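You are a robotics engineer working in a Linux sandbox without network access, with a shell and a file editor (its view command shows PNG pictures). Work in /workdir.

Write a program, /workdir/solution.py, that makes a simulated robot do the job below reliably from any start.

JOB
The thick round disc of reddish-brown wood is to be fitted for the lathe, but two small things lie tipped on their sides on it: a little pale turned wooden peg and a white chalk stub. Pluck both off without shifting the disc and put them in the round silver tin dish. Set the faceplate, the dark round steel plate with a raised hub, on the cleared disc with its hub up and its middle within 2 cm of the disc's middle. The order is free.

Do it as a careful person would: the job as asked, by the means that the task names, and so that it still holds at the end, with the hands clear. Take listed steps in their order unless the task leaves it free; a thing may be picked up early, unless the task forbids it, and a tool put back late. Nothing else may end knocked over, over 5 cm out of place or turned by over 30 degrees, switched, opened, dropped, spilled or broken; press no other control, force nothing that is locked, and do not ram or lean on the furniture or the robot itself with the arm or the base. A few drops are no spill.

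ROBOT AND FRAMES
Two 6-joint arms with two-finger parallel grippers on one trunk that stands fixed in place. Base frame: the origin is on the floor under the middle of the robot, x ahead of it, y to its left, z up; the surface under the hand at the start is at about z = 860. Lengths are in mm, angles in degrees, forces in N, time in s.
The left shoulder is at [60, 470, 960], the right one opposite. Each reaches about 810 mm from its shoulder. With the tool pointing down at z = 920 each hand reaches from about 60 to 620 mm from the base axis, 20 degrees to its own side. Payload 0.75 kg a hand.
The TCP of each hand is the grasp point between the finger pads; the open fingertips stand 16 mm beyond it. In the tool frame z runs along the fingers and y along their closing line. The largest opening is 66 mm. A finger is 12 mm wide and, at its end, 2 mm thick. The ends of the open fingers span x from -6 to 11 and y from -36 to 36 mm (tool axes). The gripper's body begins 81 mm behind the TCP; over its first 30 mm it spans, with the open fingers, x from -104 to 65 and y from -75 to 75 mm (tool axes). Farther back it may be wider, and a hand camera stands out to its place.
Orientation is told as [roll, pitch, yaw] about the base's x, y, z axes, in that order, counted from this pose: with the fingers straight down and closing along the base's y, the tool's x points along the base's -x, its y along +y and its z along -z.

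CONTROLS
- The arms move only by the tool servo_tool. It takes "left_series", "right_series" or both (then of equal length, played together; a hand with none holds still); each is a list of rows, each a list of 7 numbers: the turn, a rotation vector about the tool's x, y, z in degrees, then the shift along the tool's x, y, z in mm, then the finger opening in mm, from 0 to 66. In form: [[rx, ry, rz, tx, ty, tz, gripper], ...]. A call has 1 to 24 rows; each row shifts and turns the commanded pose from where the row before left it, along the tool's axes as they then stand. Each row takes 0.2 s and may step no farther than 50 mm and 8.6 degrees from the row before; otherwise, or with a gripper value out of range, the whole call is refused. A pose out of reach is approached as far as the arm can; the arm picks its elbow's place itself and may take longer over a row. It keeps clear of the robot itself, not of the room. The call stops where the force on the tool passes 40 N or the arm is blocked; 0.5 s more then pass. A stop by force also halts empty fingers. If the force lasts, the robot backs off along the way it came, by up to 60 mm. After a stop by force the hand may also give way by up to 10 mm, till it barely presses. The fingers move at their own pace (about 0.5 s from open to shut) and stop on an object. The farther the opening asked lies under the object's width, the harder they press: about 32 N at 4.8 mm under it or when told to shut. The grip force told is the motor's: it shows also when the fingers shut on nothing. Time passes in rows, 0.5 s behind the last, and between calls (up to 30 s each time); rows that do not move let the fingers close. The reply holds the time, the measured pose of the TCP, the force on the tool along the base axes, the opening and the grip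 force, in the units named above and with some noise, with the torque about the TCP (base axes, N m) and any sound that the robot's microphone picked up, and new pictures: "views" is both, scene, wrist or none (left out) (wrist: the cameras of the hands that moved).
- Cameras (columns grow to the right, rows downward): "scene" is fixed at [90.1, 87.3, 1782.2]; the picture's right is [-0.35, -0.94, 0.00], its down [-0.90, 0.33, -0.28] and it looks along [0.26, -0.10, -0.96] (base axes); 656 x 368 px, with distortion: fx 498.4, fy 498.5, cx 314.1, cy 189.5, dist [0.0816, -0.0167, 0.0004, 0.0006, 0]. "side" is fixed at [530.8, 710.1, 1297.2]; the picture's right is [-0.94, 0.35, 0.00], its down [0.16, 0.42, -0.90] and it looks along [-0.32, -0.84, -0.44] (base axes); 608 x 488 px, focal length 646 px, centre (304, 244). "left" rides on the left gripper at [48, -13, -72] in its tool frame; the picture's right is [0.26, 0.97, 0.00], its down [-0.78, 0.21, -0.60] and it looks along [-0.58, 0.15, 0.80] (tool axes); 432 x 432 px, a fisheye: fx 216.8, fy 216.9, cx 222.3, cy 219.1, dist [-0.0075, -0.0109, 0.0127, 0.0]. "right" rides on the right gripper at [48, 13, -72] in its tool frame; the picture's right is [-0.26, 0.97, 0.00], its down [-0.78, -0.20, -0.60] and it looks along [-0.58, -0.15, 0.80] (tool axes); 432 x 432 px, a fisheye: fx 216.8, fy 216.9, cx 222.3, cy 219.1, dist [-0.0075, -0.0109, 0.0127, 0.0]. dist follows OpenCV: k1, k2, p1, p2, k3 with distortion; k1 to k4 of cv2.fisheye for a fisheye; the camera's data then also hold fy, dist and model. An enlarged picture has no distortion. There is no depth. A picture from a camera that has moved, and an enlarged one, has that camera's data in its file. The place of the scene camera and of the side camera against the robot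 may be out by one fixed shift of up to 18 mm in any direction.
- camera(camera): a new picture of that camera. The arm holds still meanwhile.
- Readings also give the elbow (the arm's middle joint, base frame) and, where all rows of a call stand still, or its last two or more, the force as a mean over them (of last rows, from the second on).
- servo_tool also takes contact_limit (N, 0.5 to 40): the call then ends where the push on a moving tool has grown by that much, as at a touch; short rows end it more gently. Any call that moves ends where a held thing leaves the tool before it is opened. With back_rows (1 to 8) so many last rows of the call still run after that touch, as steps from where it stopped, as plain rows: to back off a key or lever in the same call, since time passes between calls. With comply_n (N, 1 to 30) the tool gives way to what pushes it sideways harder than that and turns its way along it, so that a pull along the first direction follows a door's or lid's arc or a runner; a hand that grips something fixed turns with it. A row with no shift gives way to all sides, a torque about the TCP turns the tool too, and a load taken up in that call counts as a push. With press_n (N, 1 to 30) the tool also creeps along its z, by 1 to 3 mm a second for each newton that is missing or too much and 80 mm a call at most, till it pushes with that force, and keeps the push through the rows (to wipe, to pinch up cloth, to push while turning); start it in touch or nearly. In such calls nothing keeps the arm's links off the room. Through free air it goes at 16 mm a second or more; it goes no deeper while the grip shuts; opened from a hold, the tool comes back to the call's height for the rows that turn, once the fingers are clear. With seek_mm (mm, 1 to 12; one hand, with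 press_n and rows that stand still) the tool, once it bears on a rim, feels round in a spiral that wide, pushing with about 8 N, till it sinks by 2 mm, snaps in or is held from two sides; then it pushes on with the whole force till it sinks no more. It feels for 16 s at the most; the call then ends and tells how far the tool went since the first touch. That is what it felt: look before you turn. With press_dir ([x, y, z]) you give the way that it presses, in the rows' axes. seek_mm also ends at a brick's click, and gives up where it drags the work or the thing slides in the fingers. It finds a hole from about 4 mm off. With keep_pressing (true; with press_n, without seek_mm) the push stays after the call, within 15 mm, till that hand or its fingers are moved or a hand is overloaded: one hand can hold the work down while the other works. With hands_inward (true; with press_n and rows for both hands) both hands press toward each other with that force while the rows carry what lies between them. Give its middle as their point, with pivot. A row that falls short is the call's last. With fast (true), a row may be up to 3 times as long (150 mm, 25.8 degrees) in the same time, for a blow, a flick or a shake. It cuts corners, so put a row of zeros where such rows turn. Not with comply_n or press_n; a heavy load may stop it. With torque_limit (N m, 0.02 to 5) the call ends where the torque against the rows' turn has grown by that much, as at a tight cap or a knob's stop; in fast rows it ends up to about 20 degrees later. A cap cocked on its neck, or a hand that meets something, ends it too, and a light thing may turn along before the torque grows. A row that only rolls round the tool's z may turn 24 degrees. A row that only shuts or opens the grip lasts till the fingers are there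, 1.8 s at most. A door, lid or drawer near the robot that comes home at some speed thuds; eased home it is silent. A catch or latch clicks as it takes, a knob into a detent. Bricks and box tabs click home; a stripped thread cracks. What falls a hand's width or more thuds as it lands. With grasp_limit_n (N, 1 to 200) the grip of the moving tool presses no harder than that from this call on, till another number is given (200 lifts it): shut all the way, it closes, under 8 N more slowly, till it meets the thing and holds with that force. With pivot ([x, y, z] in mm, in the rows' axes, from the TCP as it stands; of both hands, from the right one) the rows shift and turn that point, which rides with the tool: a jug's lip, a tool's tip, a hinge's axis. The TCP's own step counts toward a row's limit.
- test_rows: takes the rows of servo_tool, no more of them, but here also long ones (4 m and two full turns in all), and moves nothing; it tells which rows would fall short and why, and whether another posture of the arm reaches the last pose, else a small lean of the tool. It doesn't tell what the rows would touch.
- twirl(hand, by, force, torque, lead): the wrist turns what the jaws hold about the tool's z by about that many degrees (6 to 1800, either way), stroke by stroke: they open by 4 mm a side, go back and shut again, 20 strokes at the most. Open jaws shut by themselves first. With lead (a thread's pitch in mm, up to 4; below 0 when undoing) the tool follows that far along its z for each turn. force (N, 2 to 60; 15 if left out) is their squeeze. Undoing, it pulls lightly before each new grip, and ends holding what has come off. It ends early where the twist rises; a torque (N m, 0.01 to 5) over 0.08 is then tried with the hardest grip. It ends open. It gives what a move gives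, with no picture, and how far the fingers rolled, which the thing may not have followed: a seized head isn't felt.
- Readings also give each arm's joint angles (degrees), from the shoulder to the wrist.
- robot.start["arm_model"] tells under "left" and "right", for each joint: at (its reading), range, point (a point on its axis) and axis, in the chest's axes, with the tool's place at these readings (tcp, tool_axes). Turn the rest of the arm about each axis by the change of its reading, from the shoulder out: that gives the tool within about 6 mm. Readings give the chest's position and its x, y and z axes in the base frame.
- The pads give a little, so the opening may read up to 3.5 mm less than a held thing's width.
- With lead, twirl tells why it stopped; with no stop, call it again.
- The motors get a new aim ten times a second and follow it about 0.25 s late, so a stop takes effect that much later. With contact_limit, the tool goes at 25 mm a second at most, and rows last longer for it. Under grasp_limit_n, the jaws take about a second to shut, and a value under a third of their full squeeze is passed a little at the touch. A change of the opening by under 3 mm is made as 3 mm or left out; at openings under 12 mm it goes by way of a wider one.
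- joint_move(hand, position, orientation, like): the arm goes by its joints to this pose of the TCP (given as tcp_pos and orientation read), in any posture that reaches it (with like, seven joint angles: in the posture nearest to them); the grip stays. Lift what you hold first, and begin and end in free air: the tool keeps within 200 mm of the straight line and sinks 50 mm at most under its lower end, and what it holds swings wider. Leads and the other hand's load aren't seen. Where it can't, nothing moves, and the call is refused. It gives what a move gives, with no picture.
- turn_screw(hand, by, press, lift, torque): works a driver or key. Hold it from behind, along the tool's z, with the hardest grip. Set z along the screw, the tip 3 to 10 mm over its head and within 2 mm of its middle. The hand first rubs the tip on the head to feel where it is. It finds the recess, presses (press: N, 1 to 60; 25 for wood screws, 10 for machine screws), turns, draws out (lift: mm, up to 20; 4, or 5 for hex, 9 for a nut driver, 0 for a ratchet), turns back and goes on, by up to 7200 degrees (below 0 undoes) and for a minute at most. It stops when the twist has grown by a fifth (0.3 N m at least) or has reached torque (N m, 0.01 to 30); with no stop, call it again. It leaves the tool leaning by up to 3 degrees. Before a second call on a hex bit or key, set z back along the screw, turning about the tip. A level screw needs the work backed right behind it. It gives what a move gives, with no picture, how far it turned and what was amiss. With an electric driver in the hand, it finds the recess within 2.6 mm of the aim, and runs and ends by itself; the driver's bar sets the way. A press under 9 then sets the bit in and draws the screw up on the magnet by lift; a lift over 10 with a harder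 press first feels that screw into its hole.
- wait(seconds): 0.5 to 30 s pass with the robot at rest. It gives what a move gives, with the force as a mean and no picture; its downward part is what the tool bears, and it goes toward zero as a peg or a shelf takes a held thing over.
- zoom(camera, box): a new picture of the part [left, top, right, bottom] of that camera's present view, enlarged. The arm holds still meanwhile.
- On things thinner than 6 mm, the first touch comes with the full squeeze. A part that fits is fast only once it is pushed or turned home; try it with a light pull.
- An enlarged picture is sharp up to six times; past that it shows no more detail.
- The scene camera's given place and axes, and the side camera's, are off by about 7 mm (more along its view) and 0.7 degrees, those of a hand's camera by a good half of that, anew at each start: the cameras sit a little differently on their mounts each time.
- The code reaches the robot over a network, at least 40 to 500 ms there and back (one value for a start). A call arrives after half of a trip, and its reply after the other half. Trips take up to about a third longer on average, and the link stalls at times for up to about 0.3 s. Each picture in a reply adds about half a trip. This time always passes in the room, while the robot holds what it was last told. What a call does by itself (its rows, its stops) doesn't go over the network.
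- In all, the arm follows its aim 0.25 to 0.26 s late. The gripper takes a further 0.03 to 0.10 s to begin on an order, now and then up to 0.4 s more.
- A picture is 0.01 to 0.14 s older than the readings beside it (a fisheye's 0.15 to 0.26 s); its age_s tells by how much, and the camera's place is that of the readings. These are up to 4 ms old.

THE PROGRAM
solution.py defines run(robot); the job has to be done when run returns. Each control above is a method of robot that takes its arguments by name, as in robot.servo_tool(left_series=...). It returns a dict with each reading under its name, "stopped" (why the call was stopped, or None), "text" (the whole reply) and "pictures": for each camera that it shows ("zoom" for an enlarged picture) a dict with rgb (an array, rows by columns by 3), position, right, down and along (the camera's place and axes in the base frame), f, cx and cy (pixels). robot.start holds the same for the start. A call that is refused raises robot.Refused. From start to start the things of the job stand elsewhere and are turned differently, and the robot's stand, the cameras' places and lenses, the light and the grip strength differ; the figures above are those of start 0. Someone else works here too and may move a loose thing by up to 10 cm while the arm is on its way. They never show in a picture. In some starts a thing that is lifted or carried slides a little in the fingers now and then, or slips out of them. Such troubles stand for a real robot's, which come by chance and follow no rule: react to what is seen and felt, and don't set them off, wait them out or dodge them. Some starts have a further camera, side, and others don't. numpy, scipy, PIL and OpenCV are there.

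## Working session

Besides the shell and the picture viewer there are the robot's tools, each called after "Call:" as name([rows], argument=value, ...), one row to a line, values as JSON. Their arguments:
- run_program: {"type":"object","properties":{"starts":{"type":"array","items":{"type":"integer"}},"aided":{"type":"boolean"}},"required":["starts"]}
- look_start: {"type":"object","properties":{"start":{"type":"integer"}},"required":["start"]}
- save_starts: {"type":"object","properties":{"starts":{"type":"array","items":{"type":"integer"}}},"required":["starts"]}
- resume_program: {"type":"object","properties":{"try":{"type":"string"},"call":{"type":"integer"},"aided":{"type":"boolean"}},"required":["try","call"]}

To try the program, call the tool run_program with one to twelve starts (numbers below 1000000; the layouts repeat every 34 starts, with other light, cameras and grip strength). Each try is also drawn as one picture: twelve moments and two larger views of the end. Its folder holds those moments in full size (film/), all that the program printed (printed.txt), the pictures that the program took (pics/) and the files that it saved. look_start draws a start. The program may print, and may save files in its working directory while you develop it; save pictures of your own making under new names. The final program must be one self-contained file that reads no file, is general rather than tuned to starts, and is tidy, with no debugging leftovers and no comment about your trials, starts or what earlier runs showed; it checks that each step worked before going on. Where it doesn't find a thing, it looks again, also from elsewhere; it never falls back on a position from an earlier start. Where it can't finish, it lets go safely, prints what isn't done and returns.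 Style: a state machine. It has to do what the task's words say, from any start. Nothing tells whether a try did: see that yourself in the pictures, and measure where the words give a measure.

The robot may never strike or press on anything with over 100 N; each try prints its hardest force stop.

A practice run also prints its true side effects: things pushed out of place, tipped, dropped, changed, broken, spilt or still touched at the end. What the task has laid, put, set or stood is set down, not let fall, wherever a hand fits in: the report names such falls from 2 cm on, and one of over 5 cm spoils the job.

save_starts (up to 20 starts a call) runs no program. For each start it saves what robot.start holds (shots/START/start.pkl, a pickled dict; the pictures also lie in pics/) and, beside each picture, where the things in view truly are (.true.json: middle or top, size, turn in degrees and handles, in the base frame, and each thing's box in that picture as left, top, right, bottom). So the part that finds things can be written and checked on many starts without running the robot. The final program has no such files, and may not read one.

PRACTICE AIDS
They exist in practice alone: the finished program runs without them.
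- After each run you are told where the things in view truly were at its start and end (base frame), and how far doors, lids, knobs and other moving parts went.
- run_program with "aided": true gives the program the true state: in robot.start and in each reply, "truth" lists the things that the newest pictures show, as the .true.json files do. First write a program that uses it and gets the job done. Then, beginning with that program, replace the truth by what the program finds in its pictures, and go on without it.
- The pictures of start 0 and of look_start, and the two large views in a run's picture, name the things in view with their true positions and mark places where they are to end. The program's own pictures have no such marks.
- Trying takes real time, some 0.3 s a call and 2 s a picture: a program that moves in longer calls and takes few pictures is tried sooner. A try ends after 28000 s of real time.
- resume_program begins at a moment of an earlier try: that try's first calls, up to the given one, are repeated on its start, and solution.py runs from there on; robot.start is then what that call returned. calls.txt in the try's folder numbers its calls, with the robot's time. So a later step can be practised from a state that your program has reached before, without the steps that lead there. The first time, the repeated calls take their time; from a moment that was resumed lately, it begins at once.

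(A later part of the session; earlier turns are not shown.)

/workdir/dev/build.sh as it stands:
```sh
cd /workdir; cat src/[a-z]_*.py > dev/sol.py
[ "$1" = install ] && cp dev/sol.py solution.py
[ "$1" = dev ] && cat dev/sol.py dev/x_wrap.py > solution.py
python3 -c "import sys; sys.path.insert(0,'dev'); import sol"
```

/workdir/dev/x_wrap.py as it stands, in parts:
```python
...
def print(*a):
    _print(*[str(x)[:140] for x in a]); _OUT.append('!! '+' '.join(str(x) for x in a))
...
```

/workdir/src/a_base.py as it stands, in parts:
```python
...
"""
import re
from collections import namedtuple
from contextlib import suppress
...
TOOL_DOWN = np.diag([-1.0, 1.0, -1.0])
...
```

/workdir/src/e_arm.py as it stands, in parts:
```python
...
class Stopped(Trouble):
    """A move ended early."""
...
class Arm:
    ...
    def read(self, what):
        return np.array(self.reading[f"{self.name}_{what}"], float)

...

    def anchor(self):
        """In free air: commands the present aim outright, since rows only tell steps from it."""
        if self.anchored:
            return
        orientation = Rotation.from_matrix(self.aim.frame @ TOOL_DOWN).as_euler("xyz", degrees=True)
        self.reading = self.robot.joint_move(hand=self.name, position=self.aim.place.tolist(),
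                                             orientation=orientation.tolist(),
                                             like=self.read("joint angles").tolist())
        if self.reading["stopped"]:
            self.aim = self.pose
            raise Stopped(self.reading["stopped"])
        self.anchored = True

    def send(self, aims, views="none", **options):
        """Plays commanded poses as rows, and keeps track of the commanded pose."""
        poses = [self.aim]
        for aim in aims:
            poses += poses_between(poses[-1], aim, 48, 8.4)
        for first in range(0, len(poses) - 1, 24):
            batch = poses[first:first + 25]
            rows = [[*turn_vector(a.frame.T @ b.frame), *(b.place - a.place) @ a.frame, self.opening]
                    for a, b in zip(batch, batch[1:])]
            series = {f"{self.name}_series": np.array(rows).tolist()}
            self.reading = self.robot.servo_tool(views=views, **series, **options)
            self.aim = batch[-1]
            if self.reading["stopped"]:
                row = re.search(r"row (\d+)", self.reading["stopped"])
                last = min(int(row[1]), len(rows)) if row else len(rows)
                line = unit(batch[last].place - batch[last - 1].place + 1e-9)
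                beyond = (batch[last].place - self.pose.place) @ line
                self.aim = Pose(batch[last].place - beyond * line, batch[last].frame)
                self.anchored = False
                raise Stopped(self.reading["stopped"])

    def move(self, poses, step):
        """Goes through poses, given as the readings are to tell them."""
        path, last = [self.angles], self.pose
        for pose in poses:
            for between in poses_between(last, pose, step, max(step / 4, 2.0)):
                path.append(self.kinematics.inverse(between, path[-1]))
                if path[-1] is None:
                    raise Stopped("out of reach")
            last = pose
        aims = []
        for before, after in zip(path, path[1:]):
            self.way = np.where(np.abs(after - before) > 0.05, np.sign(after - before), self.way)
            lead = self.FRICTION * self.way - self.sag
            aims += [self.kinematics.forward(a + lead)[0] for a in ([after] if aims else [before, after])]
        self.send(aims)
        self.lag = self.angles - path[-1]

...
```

Call:
run_program(starts=[8,1,3,4], aided=true)

```text
start 8: the program ran to its end; ended at 136 s after 79 calls; force stops 0; side effects: none; picture: runs/012_start8/film.png
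truly, at the start (base frame, mm): small turned peg middle [400.0, -1.0, 922.0], turned -90.0 degrees; tin dish middle [423.0, -276.0, 878.0], turned 147.0 degrees; chalk stub middle [335.0, 0.0, 920.0], turned -90.0 degrees; lathe faceplate middle [419.0, 299.0, 874.0], turned -179.0 degrees; cherry bowl blank middle [370.0, 0.0, 885.0], turned -90.0 degrees; maple blank middle [600.0, -80.0, 880.0], turned 2.0 degrees; cherry blank middle [605.0, -155.0, 880.0], turned -3.0 degrees; pencil middle [600.0, -230.0, 864.0], turned -5.0 degrees; speed dial middle [532.0, 394.0, 967.0], turned to 0.0 degrees (shut 0.0, open 270.0); lathe switch middle [537.0, 442.0, 965.0], turned to -16.0 degrees (shut -16.0, open 16.0)
truly, at the end (base frame, mm): small turned peg middle [433.0, -278.0, 888.0], turned -66.0 degrees; tin dish middle [423.0, -276.0, 878.0], turned 147.0 degrees; chalk stub middle [406.0, -285.0, 874.0], turned -90.0 degrees; lathe faceplate middle [370.0, -2.0, 924.0], turned 132.0 degrees; cherry bowl blank middle [370.0, 0.0, 885.0], turned -90.0 degrees; lathe switch middle [537.0, 442.0, 965.0], turned to -16.0 degrees (shut -16.0, open 16.0); speed dial middle [532.0, 394.0, 967.0], turned to 0.0 degrees (shut 0.0, open 270.0); caliper slider middle [556.0, -441.0, 864.0], slid to -0.0 (shut 0.0, open 120.0); clump of shavings before the tailstock middle [558.0, 578.0, 869.0], turned -90.0 degrees; sliding caliper middle [564.0, -380.0, 863.0], turned 90.0 degrees; half-inch copper pipe middle [615.0, -395.0, 868.0], turned -89.0 degrees
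truly, parts that move: speed dial turns from 0 (shut) to 270 (open) degrees: 0 at the start, 0 to 0 on the way, 0 at the end; lathe switch turns from -16 (shut) to 16 (open) degrees: -16 at the start, -16 to -16 on the way, -16 at the end; caliper slider slides from 0 (shut) to 120 (open) mm: -0 at the start, -0 to -0 on the way, -0 at the end; tailstock screw handwheel turns from 0 (shut) to 360 (open) degrees: -0 at the start, -0 to -0 on the way, -0 at the end; tool rest base lever turns from 0 (shut) to 60 (open) degrees: -0 at the start, -0 to -0 on the way, -0 at the end; tailstock slides from 0 (shut) to 200 (open) mm: 0 at the start, 0 to 0 on the way, 0 at the end; tool rest base slides from 0 (shut) to 30 (open) mm: 0 at the start, 0 to 0 on the way, 0 at the end; tool rest post lever turns from 0 (shut) to 70 (open) degrees: 0 at the start, 0 to 0 on the way, 0 at the end

start 1: the program ran to its end; ended at 127 s after 77 calls; force stops 0; side effects: none; picture: runs/012_start1/film.png
truly, at the start (base frame, mm): small turned peg middle [450.0, -1.0, 922.0], turned -90.0 degrees; tin dish middle [393.0, -237.0, 878.0], turned -162.0 degrees; chalk stub middle [385.0, 0.0, 920.0], turned -90.0 degrees; lathe faceplate middle [498.0, 136.0, 874.0], turned 103.0 degrees; cherry bowl blank middle [420.0, 0.0, 885.0], turned -90.0 degrees; maple blank middle [650.0, -80.0, 880.0], turned 2.0 degrees; cherry blank middle [655.0, -155.0, 880.0], turned -3.0 degrees
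truly, at the end (base frame, mm): small turned peg middle [401.0, -244.0, 888.0], turned -89.0 degrees; tin dish middle [393.0, -237.0, 878.0], turned -162.0 degrees; chalk stub middle [378.0, -238.0, 874.0], turned -88.0 degrees; lathe faceplate middle [422.0, 0.0, 924.0], turned 66.0 degrees; cherry bowl blank middle [420.0, 0.0, 885.0], turned -90.0 degrees; caliper slider middle [605.0, -441.0, 864.0], slid to -0.0 (shut 0.0, open 120.0); sliding caliper middle [614.0, -380.0, 863.0], turned 90.0 degrees
truly, parts that move: caliper slider slides from 0 (shut) to 120 (open) mm: -0 at the start, -0 to -0 on the way, -0 at the end; tailstock slides from 0 (shut) to 200 (open) mm: 0 at the start, 0 to 0 on the way, 0 at the end; lathe switch turns from -16 (shut) to 16 (open) degrees: -16 at the start, -16 to -16 on the way, -16 at the end; speed dial turns from 0 (shut) to 270 (open) degrees: 0 at the start, 0 to 0 on the way, 0 at the end; tailstock screw handwheel turns from 0 (shut) to 360 (open) degrees: -0 at the start, -0 to -0 on the way, -0 at the end; tool rest base lever turns from 0 (shut) to 60 (open) degrees: -0 at the start, -0 to -0 on the way, -0 at the end; tool rest post lever turns from 0 (shut) to 70 (open) degrees: 0 at the start, 0 to 0 on the way, 0 at the end

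start 3: the program ran to its end; ended at 145 s after 79 calls; force stops 0; side effects: none; picture: runs/012_start3/film.png
truly, at the start (base frame, mm): small turned peg middle [400.0, 99.0, 922.0], turned -90.0 degrees; tin dish middle [378.0, -211.0, 878.0], turned 79.0 degrees; chalk stub middle [335.0, 100.0, 920.0], turned -90.0 degrees; lathe faceplate middle [442.0, 382.0, 874.0], turned 18.0 degrees; cherry bowl blank middle [370.0, 100.0, 885.0], turned -90.0 degrees; maple blank middle [600.0, 20.0, 880.0], turned 2.0 degrees; cherry blank middle [605.0, -55.0, 880.0], turned -3.0 degrees; pencil middle [600.0, -130.0, 864.0], turned -5.0 degrees; speed dial middle [532.0, 494.0, 967.0], turned to 0.0 degrees (shut 0.0, open 270.0)
truly, at the end (base frame, mm): small turned peg middle [389.0, -214.0, 888.0], turned -71.0 degrees; tin dish middle [378.0, -211.0, 878.0], turned 79.0 degrees; chalk stub middle [363.0, -221.0, 874.0], turned -86.0 degrees; lathe faceplate middle [371.0, 99.0, 924.0], turned -25.0 degrees; cherry bowl blank middle [370.0, 100.0, 885.0], turned -90.0 degrees; speed dial middle [532.0, 494.0, 967.0], turned to 0.0 degrees (shut 0.0, open 270.0); lathe switch middle [538.0, 541.0, 965.0], turned to -16.0 degrees (shut -16.0, open 16.0); tailstock screw handwheel middle [650.0, 610.0, 1129.0], turned to -0.0 degrees (shut 0.0, open 360.0); caliper slider middle [555.0, -341.0, 864.0], slid to -0.0 (shut 0.0, open 120.0); clump of shavings before the tailstock middle [558.0, 678.0, 869.0], turned -90.0 degrees; sliding caliper middle [564.0, -280.0, 863.0], turned 90.0 degrees; half-inch copper pipe middle [615.0, -295.0, 868.0], turned -89.0 degrees
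truly, parts that move: speed dial turns from 0 (shut) to 270 (open) degrees: 0 at the start, 0 to 0 on the way, 0 at the end; caliper slider slides from 0 (shut) to 120 (open) mm: -0 at the start, -0 to -0 on the way, -0 at the end; lathe switch turns from -16 (shut) to 16 (open) degrees: -16 at the start, -16 to -16 on the way, -16 at the end; tailstock screw handwheel turns from 0 (shut) to 360 (open) degrees: -0 at the start, -0 to -0 on the way, -0 at the end; tailstock slides from 0 (shut) to 200 (open) mm: 0 at the start, 0 to 0 on the way, 0 at the end; tool rest post lever turns from 0 (shut) to 70 (open) degrees: 0 at the start, 0 to 0 on the way, 0 at the end; tool rest base lever turns from 0 (shut) to 60 (open) degrees: -0 at the start, -0 to -0 on the way, -0 at the end

start 4: the program ran to its end; ended at 167 s after 96 calls; force stops 0; side effects: none; picture: runs/012_start4/film.png
truly, at the start (base frame, mm): small turned peg middle [450.0, -1.0, 922.0], turned -90.0 degrees; tin dish middle [342.0, -234.0, 878.0], turned -139.0 degrees; chalk stub middle [385.0, 0.0, 920.0], turned -90.0 degrees; lathe faceplate middle [342.0, 289.0, 874.0], turned 126.0 degrees; cherry bowl blank middle [420.0, 0.0, 885.0], turned -90.0 degrees; speed dial middle [582.0, 394.0, 967.0], turned to 0.0 degrees (shut 0.0, open 270.0); lathe switch middle [587.0, 442.0, 965.0], turned to -16.0 degrees (shut -16.0, open 16.0); maple blank middle [650.0, -80.0, 880.0], turned 2.0 degrees; cherry blank middle [655.0, -155.0, 880.0], turned -3.0 degrees
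truly, at the end (base frame, mm): small turned peg middle [352.0, -240.0, 888.0], turned -85.0 degrees; tin dish middle [342.0, -234.0, 878.0], turned -139.0 degrees; chalk stub middle [328.0, -236.0, 874.0], turned -83.0 degrees; lathe faceplate middle [421.0, -2.0, 924.0], turned 54.0 degrees; cherry bowl blank middle [420.0, 0.0, 885.0], turned -90.0 degrees; lathe switch middle [587.0, 442.0, 965.0], turned to -16.0 degrees (shut -16.0, open 16.0); speed dial middle [582.0, 394.0, 967.0], turned to 0.0 degrees (shut 0.0, open 270.0); clump of shavings before the tailstock middle [608.0, 578.0, 869.0], turned -90.0 degrees; caliper slider middle [606.0, -441.0, 864.0], slid to -0.0 (shut 0.0, open 120.0); sliding caliper middle [614.0, -380.0, 863.0], turned 90.0 degrees
truly, parts that move: speed dial turns from 0 (shut) to 270 (open) degrees: 0 at the start, 0 to 0 on the way, 0 at the end; lathe switch turns from -16 (shut) to 16 (open) degrees: -16 at the start, -16 to -16 on the way, -16 at the end; caliper slider slides from 0 (shut) to 120 (open) mm: -0 at the start, -0 to -0 on the way, -0 at the end; tool rest base lever turns from 0 (shut) to 60 (open) degrees: -0 at the start, -0 to -0 on the way, -0 at the end; tailstock screw handwheel turns from 0 (shut) to 360 (open) degrees: -0 at the start, -0 to -0 on the way, -0 at the end; tailstock slides from 0 (shut) to 200 (open) mm: 0 at the start, 0 to 0 on the way, 0 at the end; tool rest post lever turns from 0 (shut) to 70 (open) degrees: 0 at the start, 0 to 0 on the way, 0 at the end
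In state carry: stopped in row 7 (left hand): the held thing left the tool; the commanded pose is now the measured one
```

```bash
cd /workdir && cut -c1-175 runs/012_start4/trace.txt; grep -v 'see disc' runs/012_start8/trace.txt | sed -n '/choose peg/,$p' | cut -c1-175 | tail -32
```

```text
[0] survey None right t=0 w=66.0
[8] choose None right t=4 w=66.0
[8] find chalk right t=4 w=66.0
  10 see disc 0.88/0.88 [419.9  -1.6 910.4] d [-0.1 -1.6] bench 860.4 w 66.0 lv [-0.1 -1.2]
  10 see peg 0.92/0.92 on disc [449.8  -1.5 922.7] d [-0.2 -0.5] az 89 off [29.9  0.  12.3]
  10 see disc 0.89/0.89 [420.3  -1.6 910.3] d [ 0.3 -1.6] bench 860.3 w 66.0 lv [-0.1 -1.3]
  10 see chalk 0.90/0.90 on disc [385.4  -2.4 921.4] d [ 0.4 -2.4] az 89 off [-34.8  -0.9  11.1]
[10] reach chalk right t=15 w=66.0
  plan right az 89 lean 15 side 0 along 0 open 50.0
  12 see disc 0.97/0.88 [420.6  -1.8 911.5] d [ 0.6 -1.8] bench 861.5 w 50.0 lv [-0.4 -1.2]
  12 see chalk 0.92/0.92 on disc [385.7  -2.9 922.5] d [ 0.7 -2.9] az 89 off [-34.9  -1.1  11. ]
  14 see disc 0.93/0.75 [420.1  -1.9 910.5] d [ 0.1 -1.9] bench 860.5 w 50.0 lv [-0.5 -0.7]
  14 see chalk 0.90/0.90 on disc [385.3  -2.8 921.5] d [ 0.3 -2.8] az 88 off [-34.7  -0.8  11. ]
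  miss [0.6 0.1 1.1] F [3.1 4.3 7.4] az 88 lean 15
  17 see disc 0.89/0.68 [420.4  -2.5 910. ] d [ 0.4 -2.5] bench 860.0 w 50.0 lv [-0.9 -0.4]
  17 see chalk 0.91/0.91 on disc [385.7  -3.2 921.1] d [ 0.7 -3.2] az 87 off [-34.8  -0.6  11.1]
[17] grasp chalk right t=28 w=50.0
[18] carry chalk right t=30 w=18.9
  21 see dish 0.90/0.76 [ 340.9 -235.8  897.3] d [-1.1 -1.8] bench 861.3 w 18.9 lv [-1.5 -1.2]
[21] lower chalk right t=36 w=18.9
  23 see dish 0.95/0.64 [ 340.9 -237.1  896.4] d [-1.1 -3.1] bench 860.4 w 18.9 lv [-2.4 -0.5]
  miss [-0.3 -0.5  0.4] F [2.8 0.8 7.2] az 90 lean 0
  26 see dish 0.91/0.58 [ 341.2 -235.9  895. ] d [-0.8 -1.9] bench 859.0 w 18.9 lv [-1.5  0.3]
[26] release chalk right t=44 w=18.9
  TRUE chalk [ 331. -234.  879.] -> [ 330. -236.  874.] -86.0
[29] confirm chalk right t=50 w=66.0
  30 see dish 0.83/0.89 [ 339.6 -237.7  896.5] d [-2.4 -3.7] bench 860.5 w 66.0 lv [-2.3 -0.3]
  30 see chalk 0.78/0.78 on dish [ 328.4 -240.   875.4] d [-1.6 -4. ] az 92 off [-11.2  -2.3 -21.2]
[30] choose chalk right t=51 w=66.0
[30] find peg right t=51 w=66.0
  33 see disc 0.92/0.92 [420.5  -1.2 910.6] d [ 0.5 -1.2] bench 860.6 w 66.0 lv [-0.1 -1.4]
  33 see peg 0.94/0.94 on disc [450.5  -0.9 922.9] d [0.5 0.1] az 89 off [30.   0.3 12.3]
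[33] reach peg right t=56 w=66.0
  plan right az 89 lean 27 side 0 along 0 open 50.0
  35 see disc 0.96/0.90 [420.9  -1.  912. ] d [ 0.9 -1. ] bench 862.0 w 50.0 lv [-0.8 -0.9]
  35 see peg 0.94/0.94 on disc [451.2  -1.2 924.4] d [ 1.2 -0.2] az 89 off [30.3 -0.1 12.4]
  37 see disc 0.88/0.64 [421.2  -1.1 911.9] d [ 1.2 -1.1] bench 861.9 w 50.0 lv [-0.7 -1.1]
  37 see peg 0.78/0.78 on disc [451.2  -1.6 924.5] d [ 1.2 -0.6] az 89 off [30.1 -0.5 12.6]
  miss [-0.3 -0.   0.9] F [-17.9 -17.9  -2.1] az 89 lean 27
  40 see disc 0.82/0.44 [422.   -0.6 911.8] d [ 2.  -0.6] bench 861.8 w 50.0 lv [-0.5 -1.5]
  40 see peg 0.86/0.86 on disc [451.7  -1.7 924.5] d [ 1.7 -0.7] az 89 off [29.7 -1.1 12.6]
[40] grasp peg right t=69 w=50.0
[41] carry peg right t=72 w=23.6
  load 0.95/0.67 shift [-0.2 -0.3  0.8] axis [-51.7   0.3  24.7] was [-50.8  -0.2  26.5]
  44 see dish 1.00/0.49 [ 341.5 -236.6  897. ] d [-0.5 -2.6] bench 861.0 w 23.6 lv [-2.1 -1.2]
[44] lower peg right t=77 w=23.6
  load 0.92/0.65 shift [ 0.1 -0.1 -0.2] axis [-51.5   0.3  25.1] was [-51.7   0.3  24.7]
  46 see dish 0.93/0.39 [ 342.  -236.   896.6] d [-0. -2.] bench 860.6 w 23.6 lv [-1.9 -1.6]
  miss [-1.4  1.4  0.3] F [1.8 1.7 6.3] az 100 lean 1
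  load 0.86/0.63 shift [ 0.5  0.2 -0.9] axis [-51.   -0.4  26.2] was [-51.5   0.3  25.1]
  49 see dish 0.94/0.51 [ 340.7 -235.5  895.3] d [-1.3 -1.5] bench 859.3 w 23.6 lv [-2.1 -0.8]
[49] release peg right t=85 w=23.6
  TRUE peg [ 355. -240.  895.] -> [ 352. -240.  888.] -85.0
[52] confirm peg right t=91 w=65.6
  53 see dish 0.81/0.88 [ 341.6 -237.1  897. ] d [-0.4 -3.1] bench 861.0 w 65.6 lv [-2.6 -1.3]
  53 see peg 0.93/0.93 on dish [ 351.5 -242.6  893.2] d [-0.5 -2.6] az 93 off [10.  -5.5 -3.8]
[53] choose peg right t=92 w=65.6
[55] find faceplate left t=8 w=66.0
  57 see faceplate 0.93/0.99 [343.7 284.6 868.1] d [ 1.7 -4.4] bench 860.6 w 66.0 lv [-0.9  1. ]
[57] reach faceplate left t=103 w=66.0
  plan left az -11 lean 24 side 0 along 0 open 66.0
  59 see faceplate 0.86/0.85 [341.3 282.4 869.4] d [-0.7 -6.6] bench 861.9 w 66.0 lv [0.3 0.6]
  61 see faceplate 0.91/0.84 [340.  283.1 869.5] d [-2.  -5.9] bench 862.0 w 66.0 lv [0.6 0.5]
  miss [-0.8 -0.6 -1.1] F [-9.4  7.   2.6] az -11 lean 24
  64 see faceplate 0.95/0.65 [339.4 283.4 869.6] d [-2.6 -5.6] bench 862.1 w 66.0 lv [0.9 0.7]
[64] grasp faceplate left t=114 w=66.0
[65] carry faceplate left t=115 w=36.9
  call 66 STOP stopped in row 7 (left hand): the held thing left the tool; the commanded pose is now the measured one
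!! In state carry: stopped in row 7 (left hand): the held thing left the tool; the commanded pose is now the measured one
[66] recover faceplate left t=118 w=0.0
[71] search faceplate left t=125 w=66.0
  73 see faceplate 0.94/0.94 [343.6 297.2 868.5] d [ 1.6 -3.8] bench 861.0 w 66.0 lv [-0.4  1.1]
[73] choose faceplate left t=128 w=66.0
[73] find faceplate left t=128 w=66.0
  75 see faceplate 0.93/0.94 [343.6 296.9 868.9] d [ 1.6 -4.1] bench 861.4 w 66.0 lv [-0.6  1.1]
[75] reach faceplate left t=130 w=66.0
  plan left az -10 lean 24 side 0 along 0 open 66.0
  77 see faceplate 0.93/0.87 [341.2 294.6 869.5] d [-0.8 -6.4] bench 862.0 w 66.0 lv [0.3 0.9]
  79 see faceplate 0.93/0.89 [340.2 295.  869.6] d [-1.8 -6. ] bench 862.1 w 66.0 lv [0.6 0.8]
  miss [-0.8  0.7  0.4] F [ 0.6 -2.9  7.2] az -10 lean 24
  82 see faceplate 0.98/0.73 [339.6 294.9 869.3] d [-2.4 -6.1] bench 861.8 w 66.0 lv [1.  0.7]
[82] grasp faceplate left t=141 w=66.0
[83] carry faceplate left t=142 w=36.6
  load 0.98/0.85 shift [1.1 0.3 3.8] axis [-22.3  -0.  -52.8] was [-23.5   0.2 -52.2]
  86 see disc 1.00/0.58 [418.1  -5.4 911.5] d [-1.9 -5.4] bench 861.5 w 35.9 lv [0.8 1.5]
[86] lower faceplate left t=149 w=35.9
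  load 0.99/0.85 shift [-0. -0. -0.] axis [-22.2  -0.  -52.8] was [-22.3  -0.  -52.8]
  88 see disc 0.98/0.58 [417.9  -5.3 911.7] d [-2.1 -5.3] bench 861.7 w 35.9 lv [1.  1.6]
  miss [-1.4  1.2 -3.4] F [  7.7 -12.8  13.9] az -53 lean 23
  load None shift [0. 0. 0.] axis [-22.2  -0.  -52.8] was [-22.2  -0.  -52.8]
  91 see disc 0.95/0.50 [418.8  -5.  911.8] d [-1.2 -5. ] bench 861.8 w 35.9 lv [0.9 1.4]
[91] release faceplate left t=156 w=35.9
[94] confirm faceplate left t=162 w=66.0
  95 see disc 0.97/0.97 [418.9  -4.6 912.3] d [-1.1 -4.6] bench 862.3 w 66.0 lv [1.  1.2]
  95 see faceplate 0.80/0.75 on disc [419.4  -6.  919.2] d [-1.6 -4. ] az -43 off [ 0.5 -1.4  6.9]
[95] choose faceplate left t=163 w=66.0
[95] finish faceplate left t=163 w=66.0
[53] choose peg right t=88 w=65.4
[56] find faceplate left t=8 w=66.0
  58 see faceplate 0.86/0.96 [421.2 297.5 866.8] d [ 2.2 -1.5] bench 859.3 w 66.0 lv [-2.2 -1.4]
[58] reach faceplate left t=101 w=66.0
  plan left az -9 lean 24 side 0 along 0 open 66.0
  60 see faceplate 0.79/0.92 [421.  299.1 865.6] d [2.  0.1] bench 858.1 w 66.0 lv [-1.7 -0.7]
  62 see faceplate 0.89/0.89 [419.9 299.8 866.3] d [0.9 0.8] bench 858.8 w 66.0 lv [-1.2 -0.9]
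  miss [ 1.3 -0.4  2.3] F [-5.2  1.5  4.2] az -9 lean 24
  65 see faceplate 0.93/0.62 [419.2 300.2 866.3] d [0.2 1.2] bench 858.8 w 66.0 lv [-0.9 -0.7]
[65] grasp faceplate left t=111 w=66.0
[66] carry faceplate left t=113 w=36.9
  load 1.00/0.79 shift [-0.8 -0.1  0.4] axis [-22.7   0.6 -52.6] was [-23.    0.4 -52.5]
[69] lower faceplate left t=120 w=36.9
  load 0.99/0.75 shift [ 0.1  0.  -0. ] axis [-22.7   0.6 -52.6] was [-22.7   0.6 -52.6]
  miss [-0.2  1.3 -3.3] F [ 0.7 -1.9  6.3] az -56 lean 23
  load None shift [0. 0. 0.] axis [-22.7   0.6 -52.6] was [-22.7   0.6 -52.6]
[74] release faceplate left t=126 w=36.9
[77] confirm faceplate left t=131 w=66.0
  78 see faceplate 0.75/0.59 on disc [371.2  -1.2 914.4] d [1.2 0.8] az -48 off [-0.1 -1.7  6.7]
[78] choose faceplate left t=132 w=66.0
[78] finish faceplate left t=132 w=66.0
```

View /workdir/runs/012_start4/film.png

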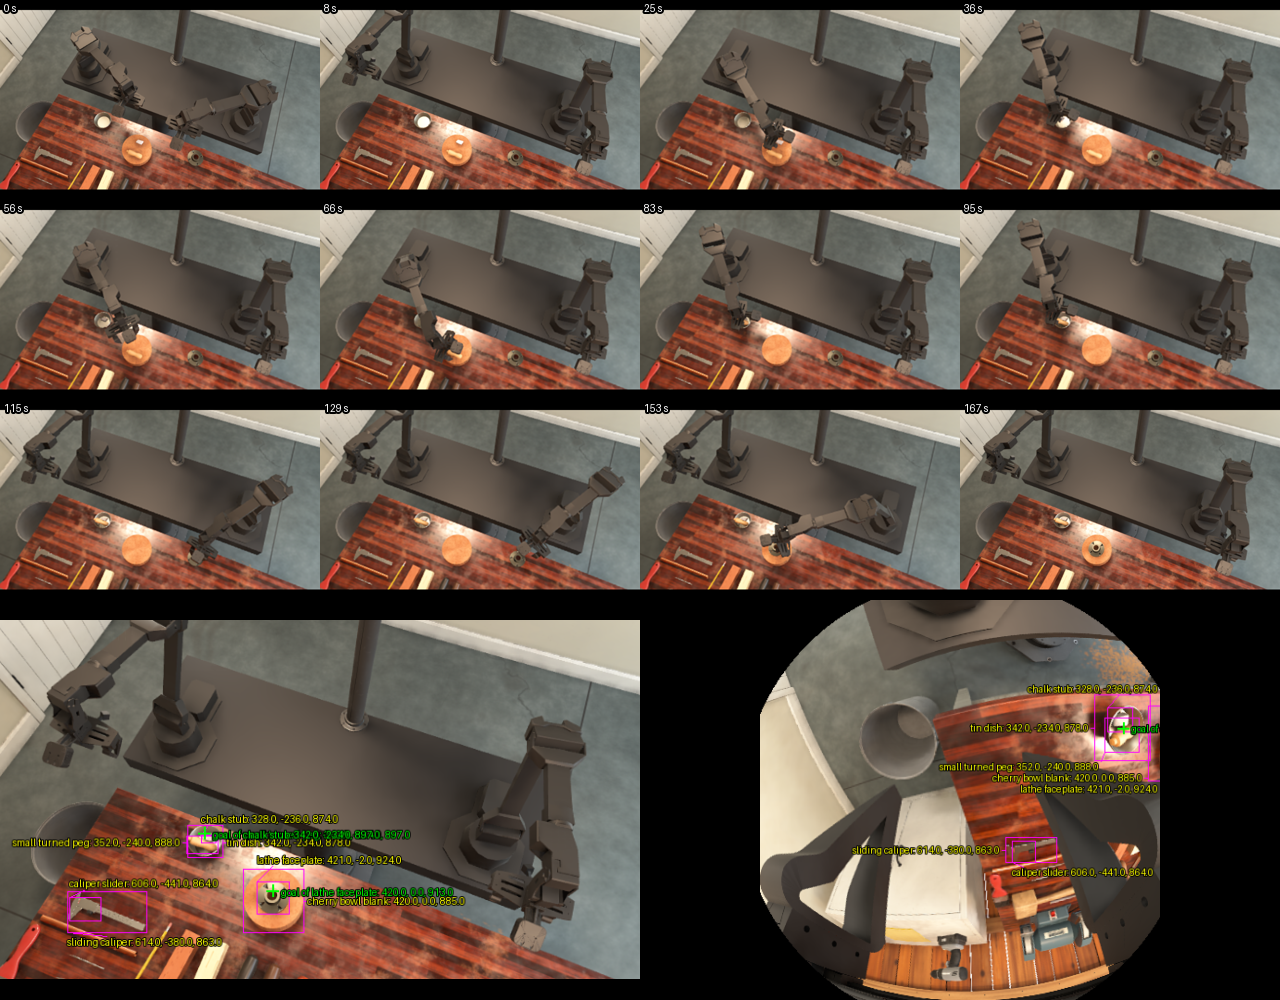

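```bash
cd /workdir && cat > dev/ed.py <<'EOF'
def sub(f,a,b):
    f='/workdir/'+f; s=open(f).read(); assert s.count(a)==1,(f,a,s.count(a)); open(f,'w').write(s.replace(a,b))
def between(f,a,b,new):
    f='/workdir/'+f; s=open(f).read(); i=s.index(a); j=s.index(b,i); open(f,'w').write(s[:i]+new+s[j:])
EOF
python3 - <<'EOF'
import sys; sys.path.insert(0,'dev')
from ed import *
between('src/e_arm.py','''            self.reading = self.robot.servo_tool(views''','''    def move(self''','''            self.take(self.robot.servo_tool(views=views, **series, **options))
            self.aim = batch[-1]

''')
between('src/e_arm.py','''    def anchor(self''','''    def send(self''','''    def take(self, reply):
        """Keeps a move's readings. After a stop the commanded pose is only roughly known."""
        self.reading = reply
        if reply["stopped"]:
            self.aim, self.anchored = self.pose, False
            raise Stopped(reply["stopped"])

    def anchor(self):
        """In free air: commands the present aim outright, since rows only tell steps from it."""
        if not self.anchored:
            orientation = Rotation.from_matrix(self.aim.frame @ TOOL_DOWN).as_euler("xyz", degrees=True)
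            self.take(self.robot.joint_move(hand=self.name, position=self.aim.place.tolist(),
                                            orientation=orientation.tolist(),
                                            like=self.read("joint angles").tolist()))
            self.anchored = True

''')
sub('src/a_base.py','import re\n','')
EOF
cat > dev/stats.py <<'EOF'
import sys,glob,re,numpy as np
S={}; 
for f in sorted(sum((glob.glob(f'/workdir/runs/{p}/trace.txt') for p in sys.argv[1:]),[])):
    run=f.split('/')[-2]; st=''
    for line in open(f):
        m=re.match(r'\[\d+\] (\w+) (\w+)',line)
        if m: st=m[1]+':'+m[2]; continue
        m=re.match(r'\s+\d+ see (\w+) ([\d.]+)/([\d.]+)( on \w+)?',line)
        if m: S.setdefault(st+' '+m[1]+(m[4] or ''),[]).append((float(m[2]),float(m[3]),run))
        if m and st.startswith('confirm') and 'off' in line: S.setdefault('OFF '+m[1],[]).append([float(x) for x in line.split('off')[1].strip()[1:-1].split()])
        if line.startswith('!!') or 'MISS' in line or 'Trace' in line or 'SOUND' in line: print(run,st,line.strip()[:150])
        m=re.match(r'\s+miss \[(.*?)\] F \[(.*?)\]',line)
        if m: S.setdefault('MISSV '+st,[]).append([float(x) for x in (m[1]+' '+m[2]).split()])
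np.set_printoptions(suppress=True,precision=1,linewidth=200)
for k,v in sorted(S.items()):
    if k.startswith('OFF'): a=np.array(v); print(k,'max xy',np.hypot(a[:,0],a[:,1]).max().round(1),'z',a[:,2].min(),a[:,2].max())
    elif k.startswith('MISSV'): a=np.array(v); print(k,len(a),'min',a.min(0),'max',a.max(0))
    else: lo=min(v); print(f'{k:38s} n={len(v):3d} sup min {lo[0]:.2f} ({lo[2][4:]}) med {np.median([x[0] for x in v]):.2f} seen min {min(x[1] for x in v):.2f}')
EOF
sh dev/build.sh dev
```

```text
(no output)
```

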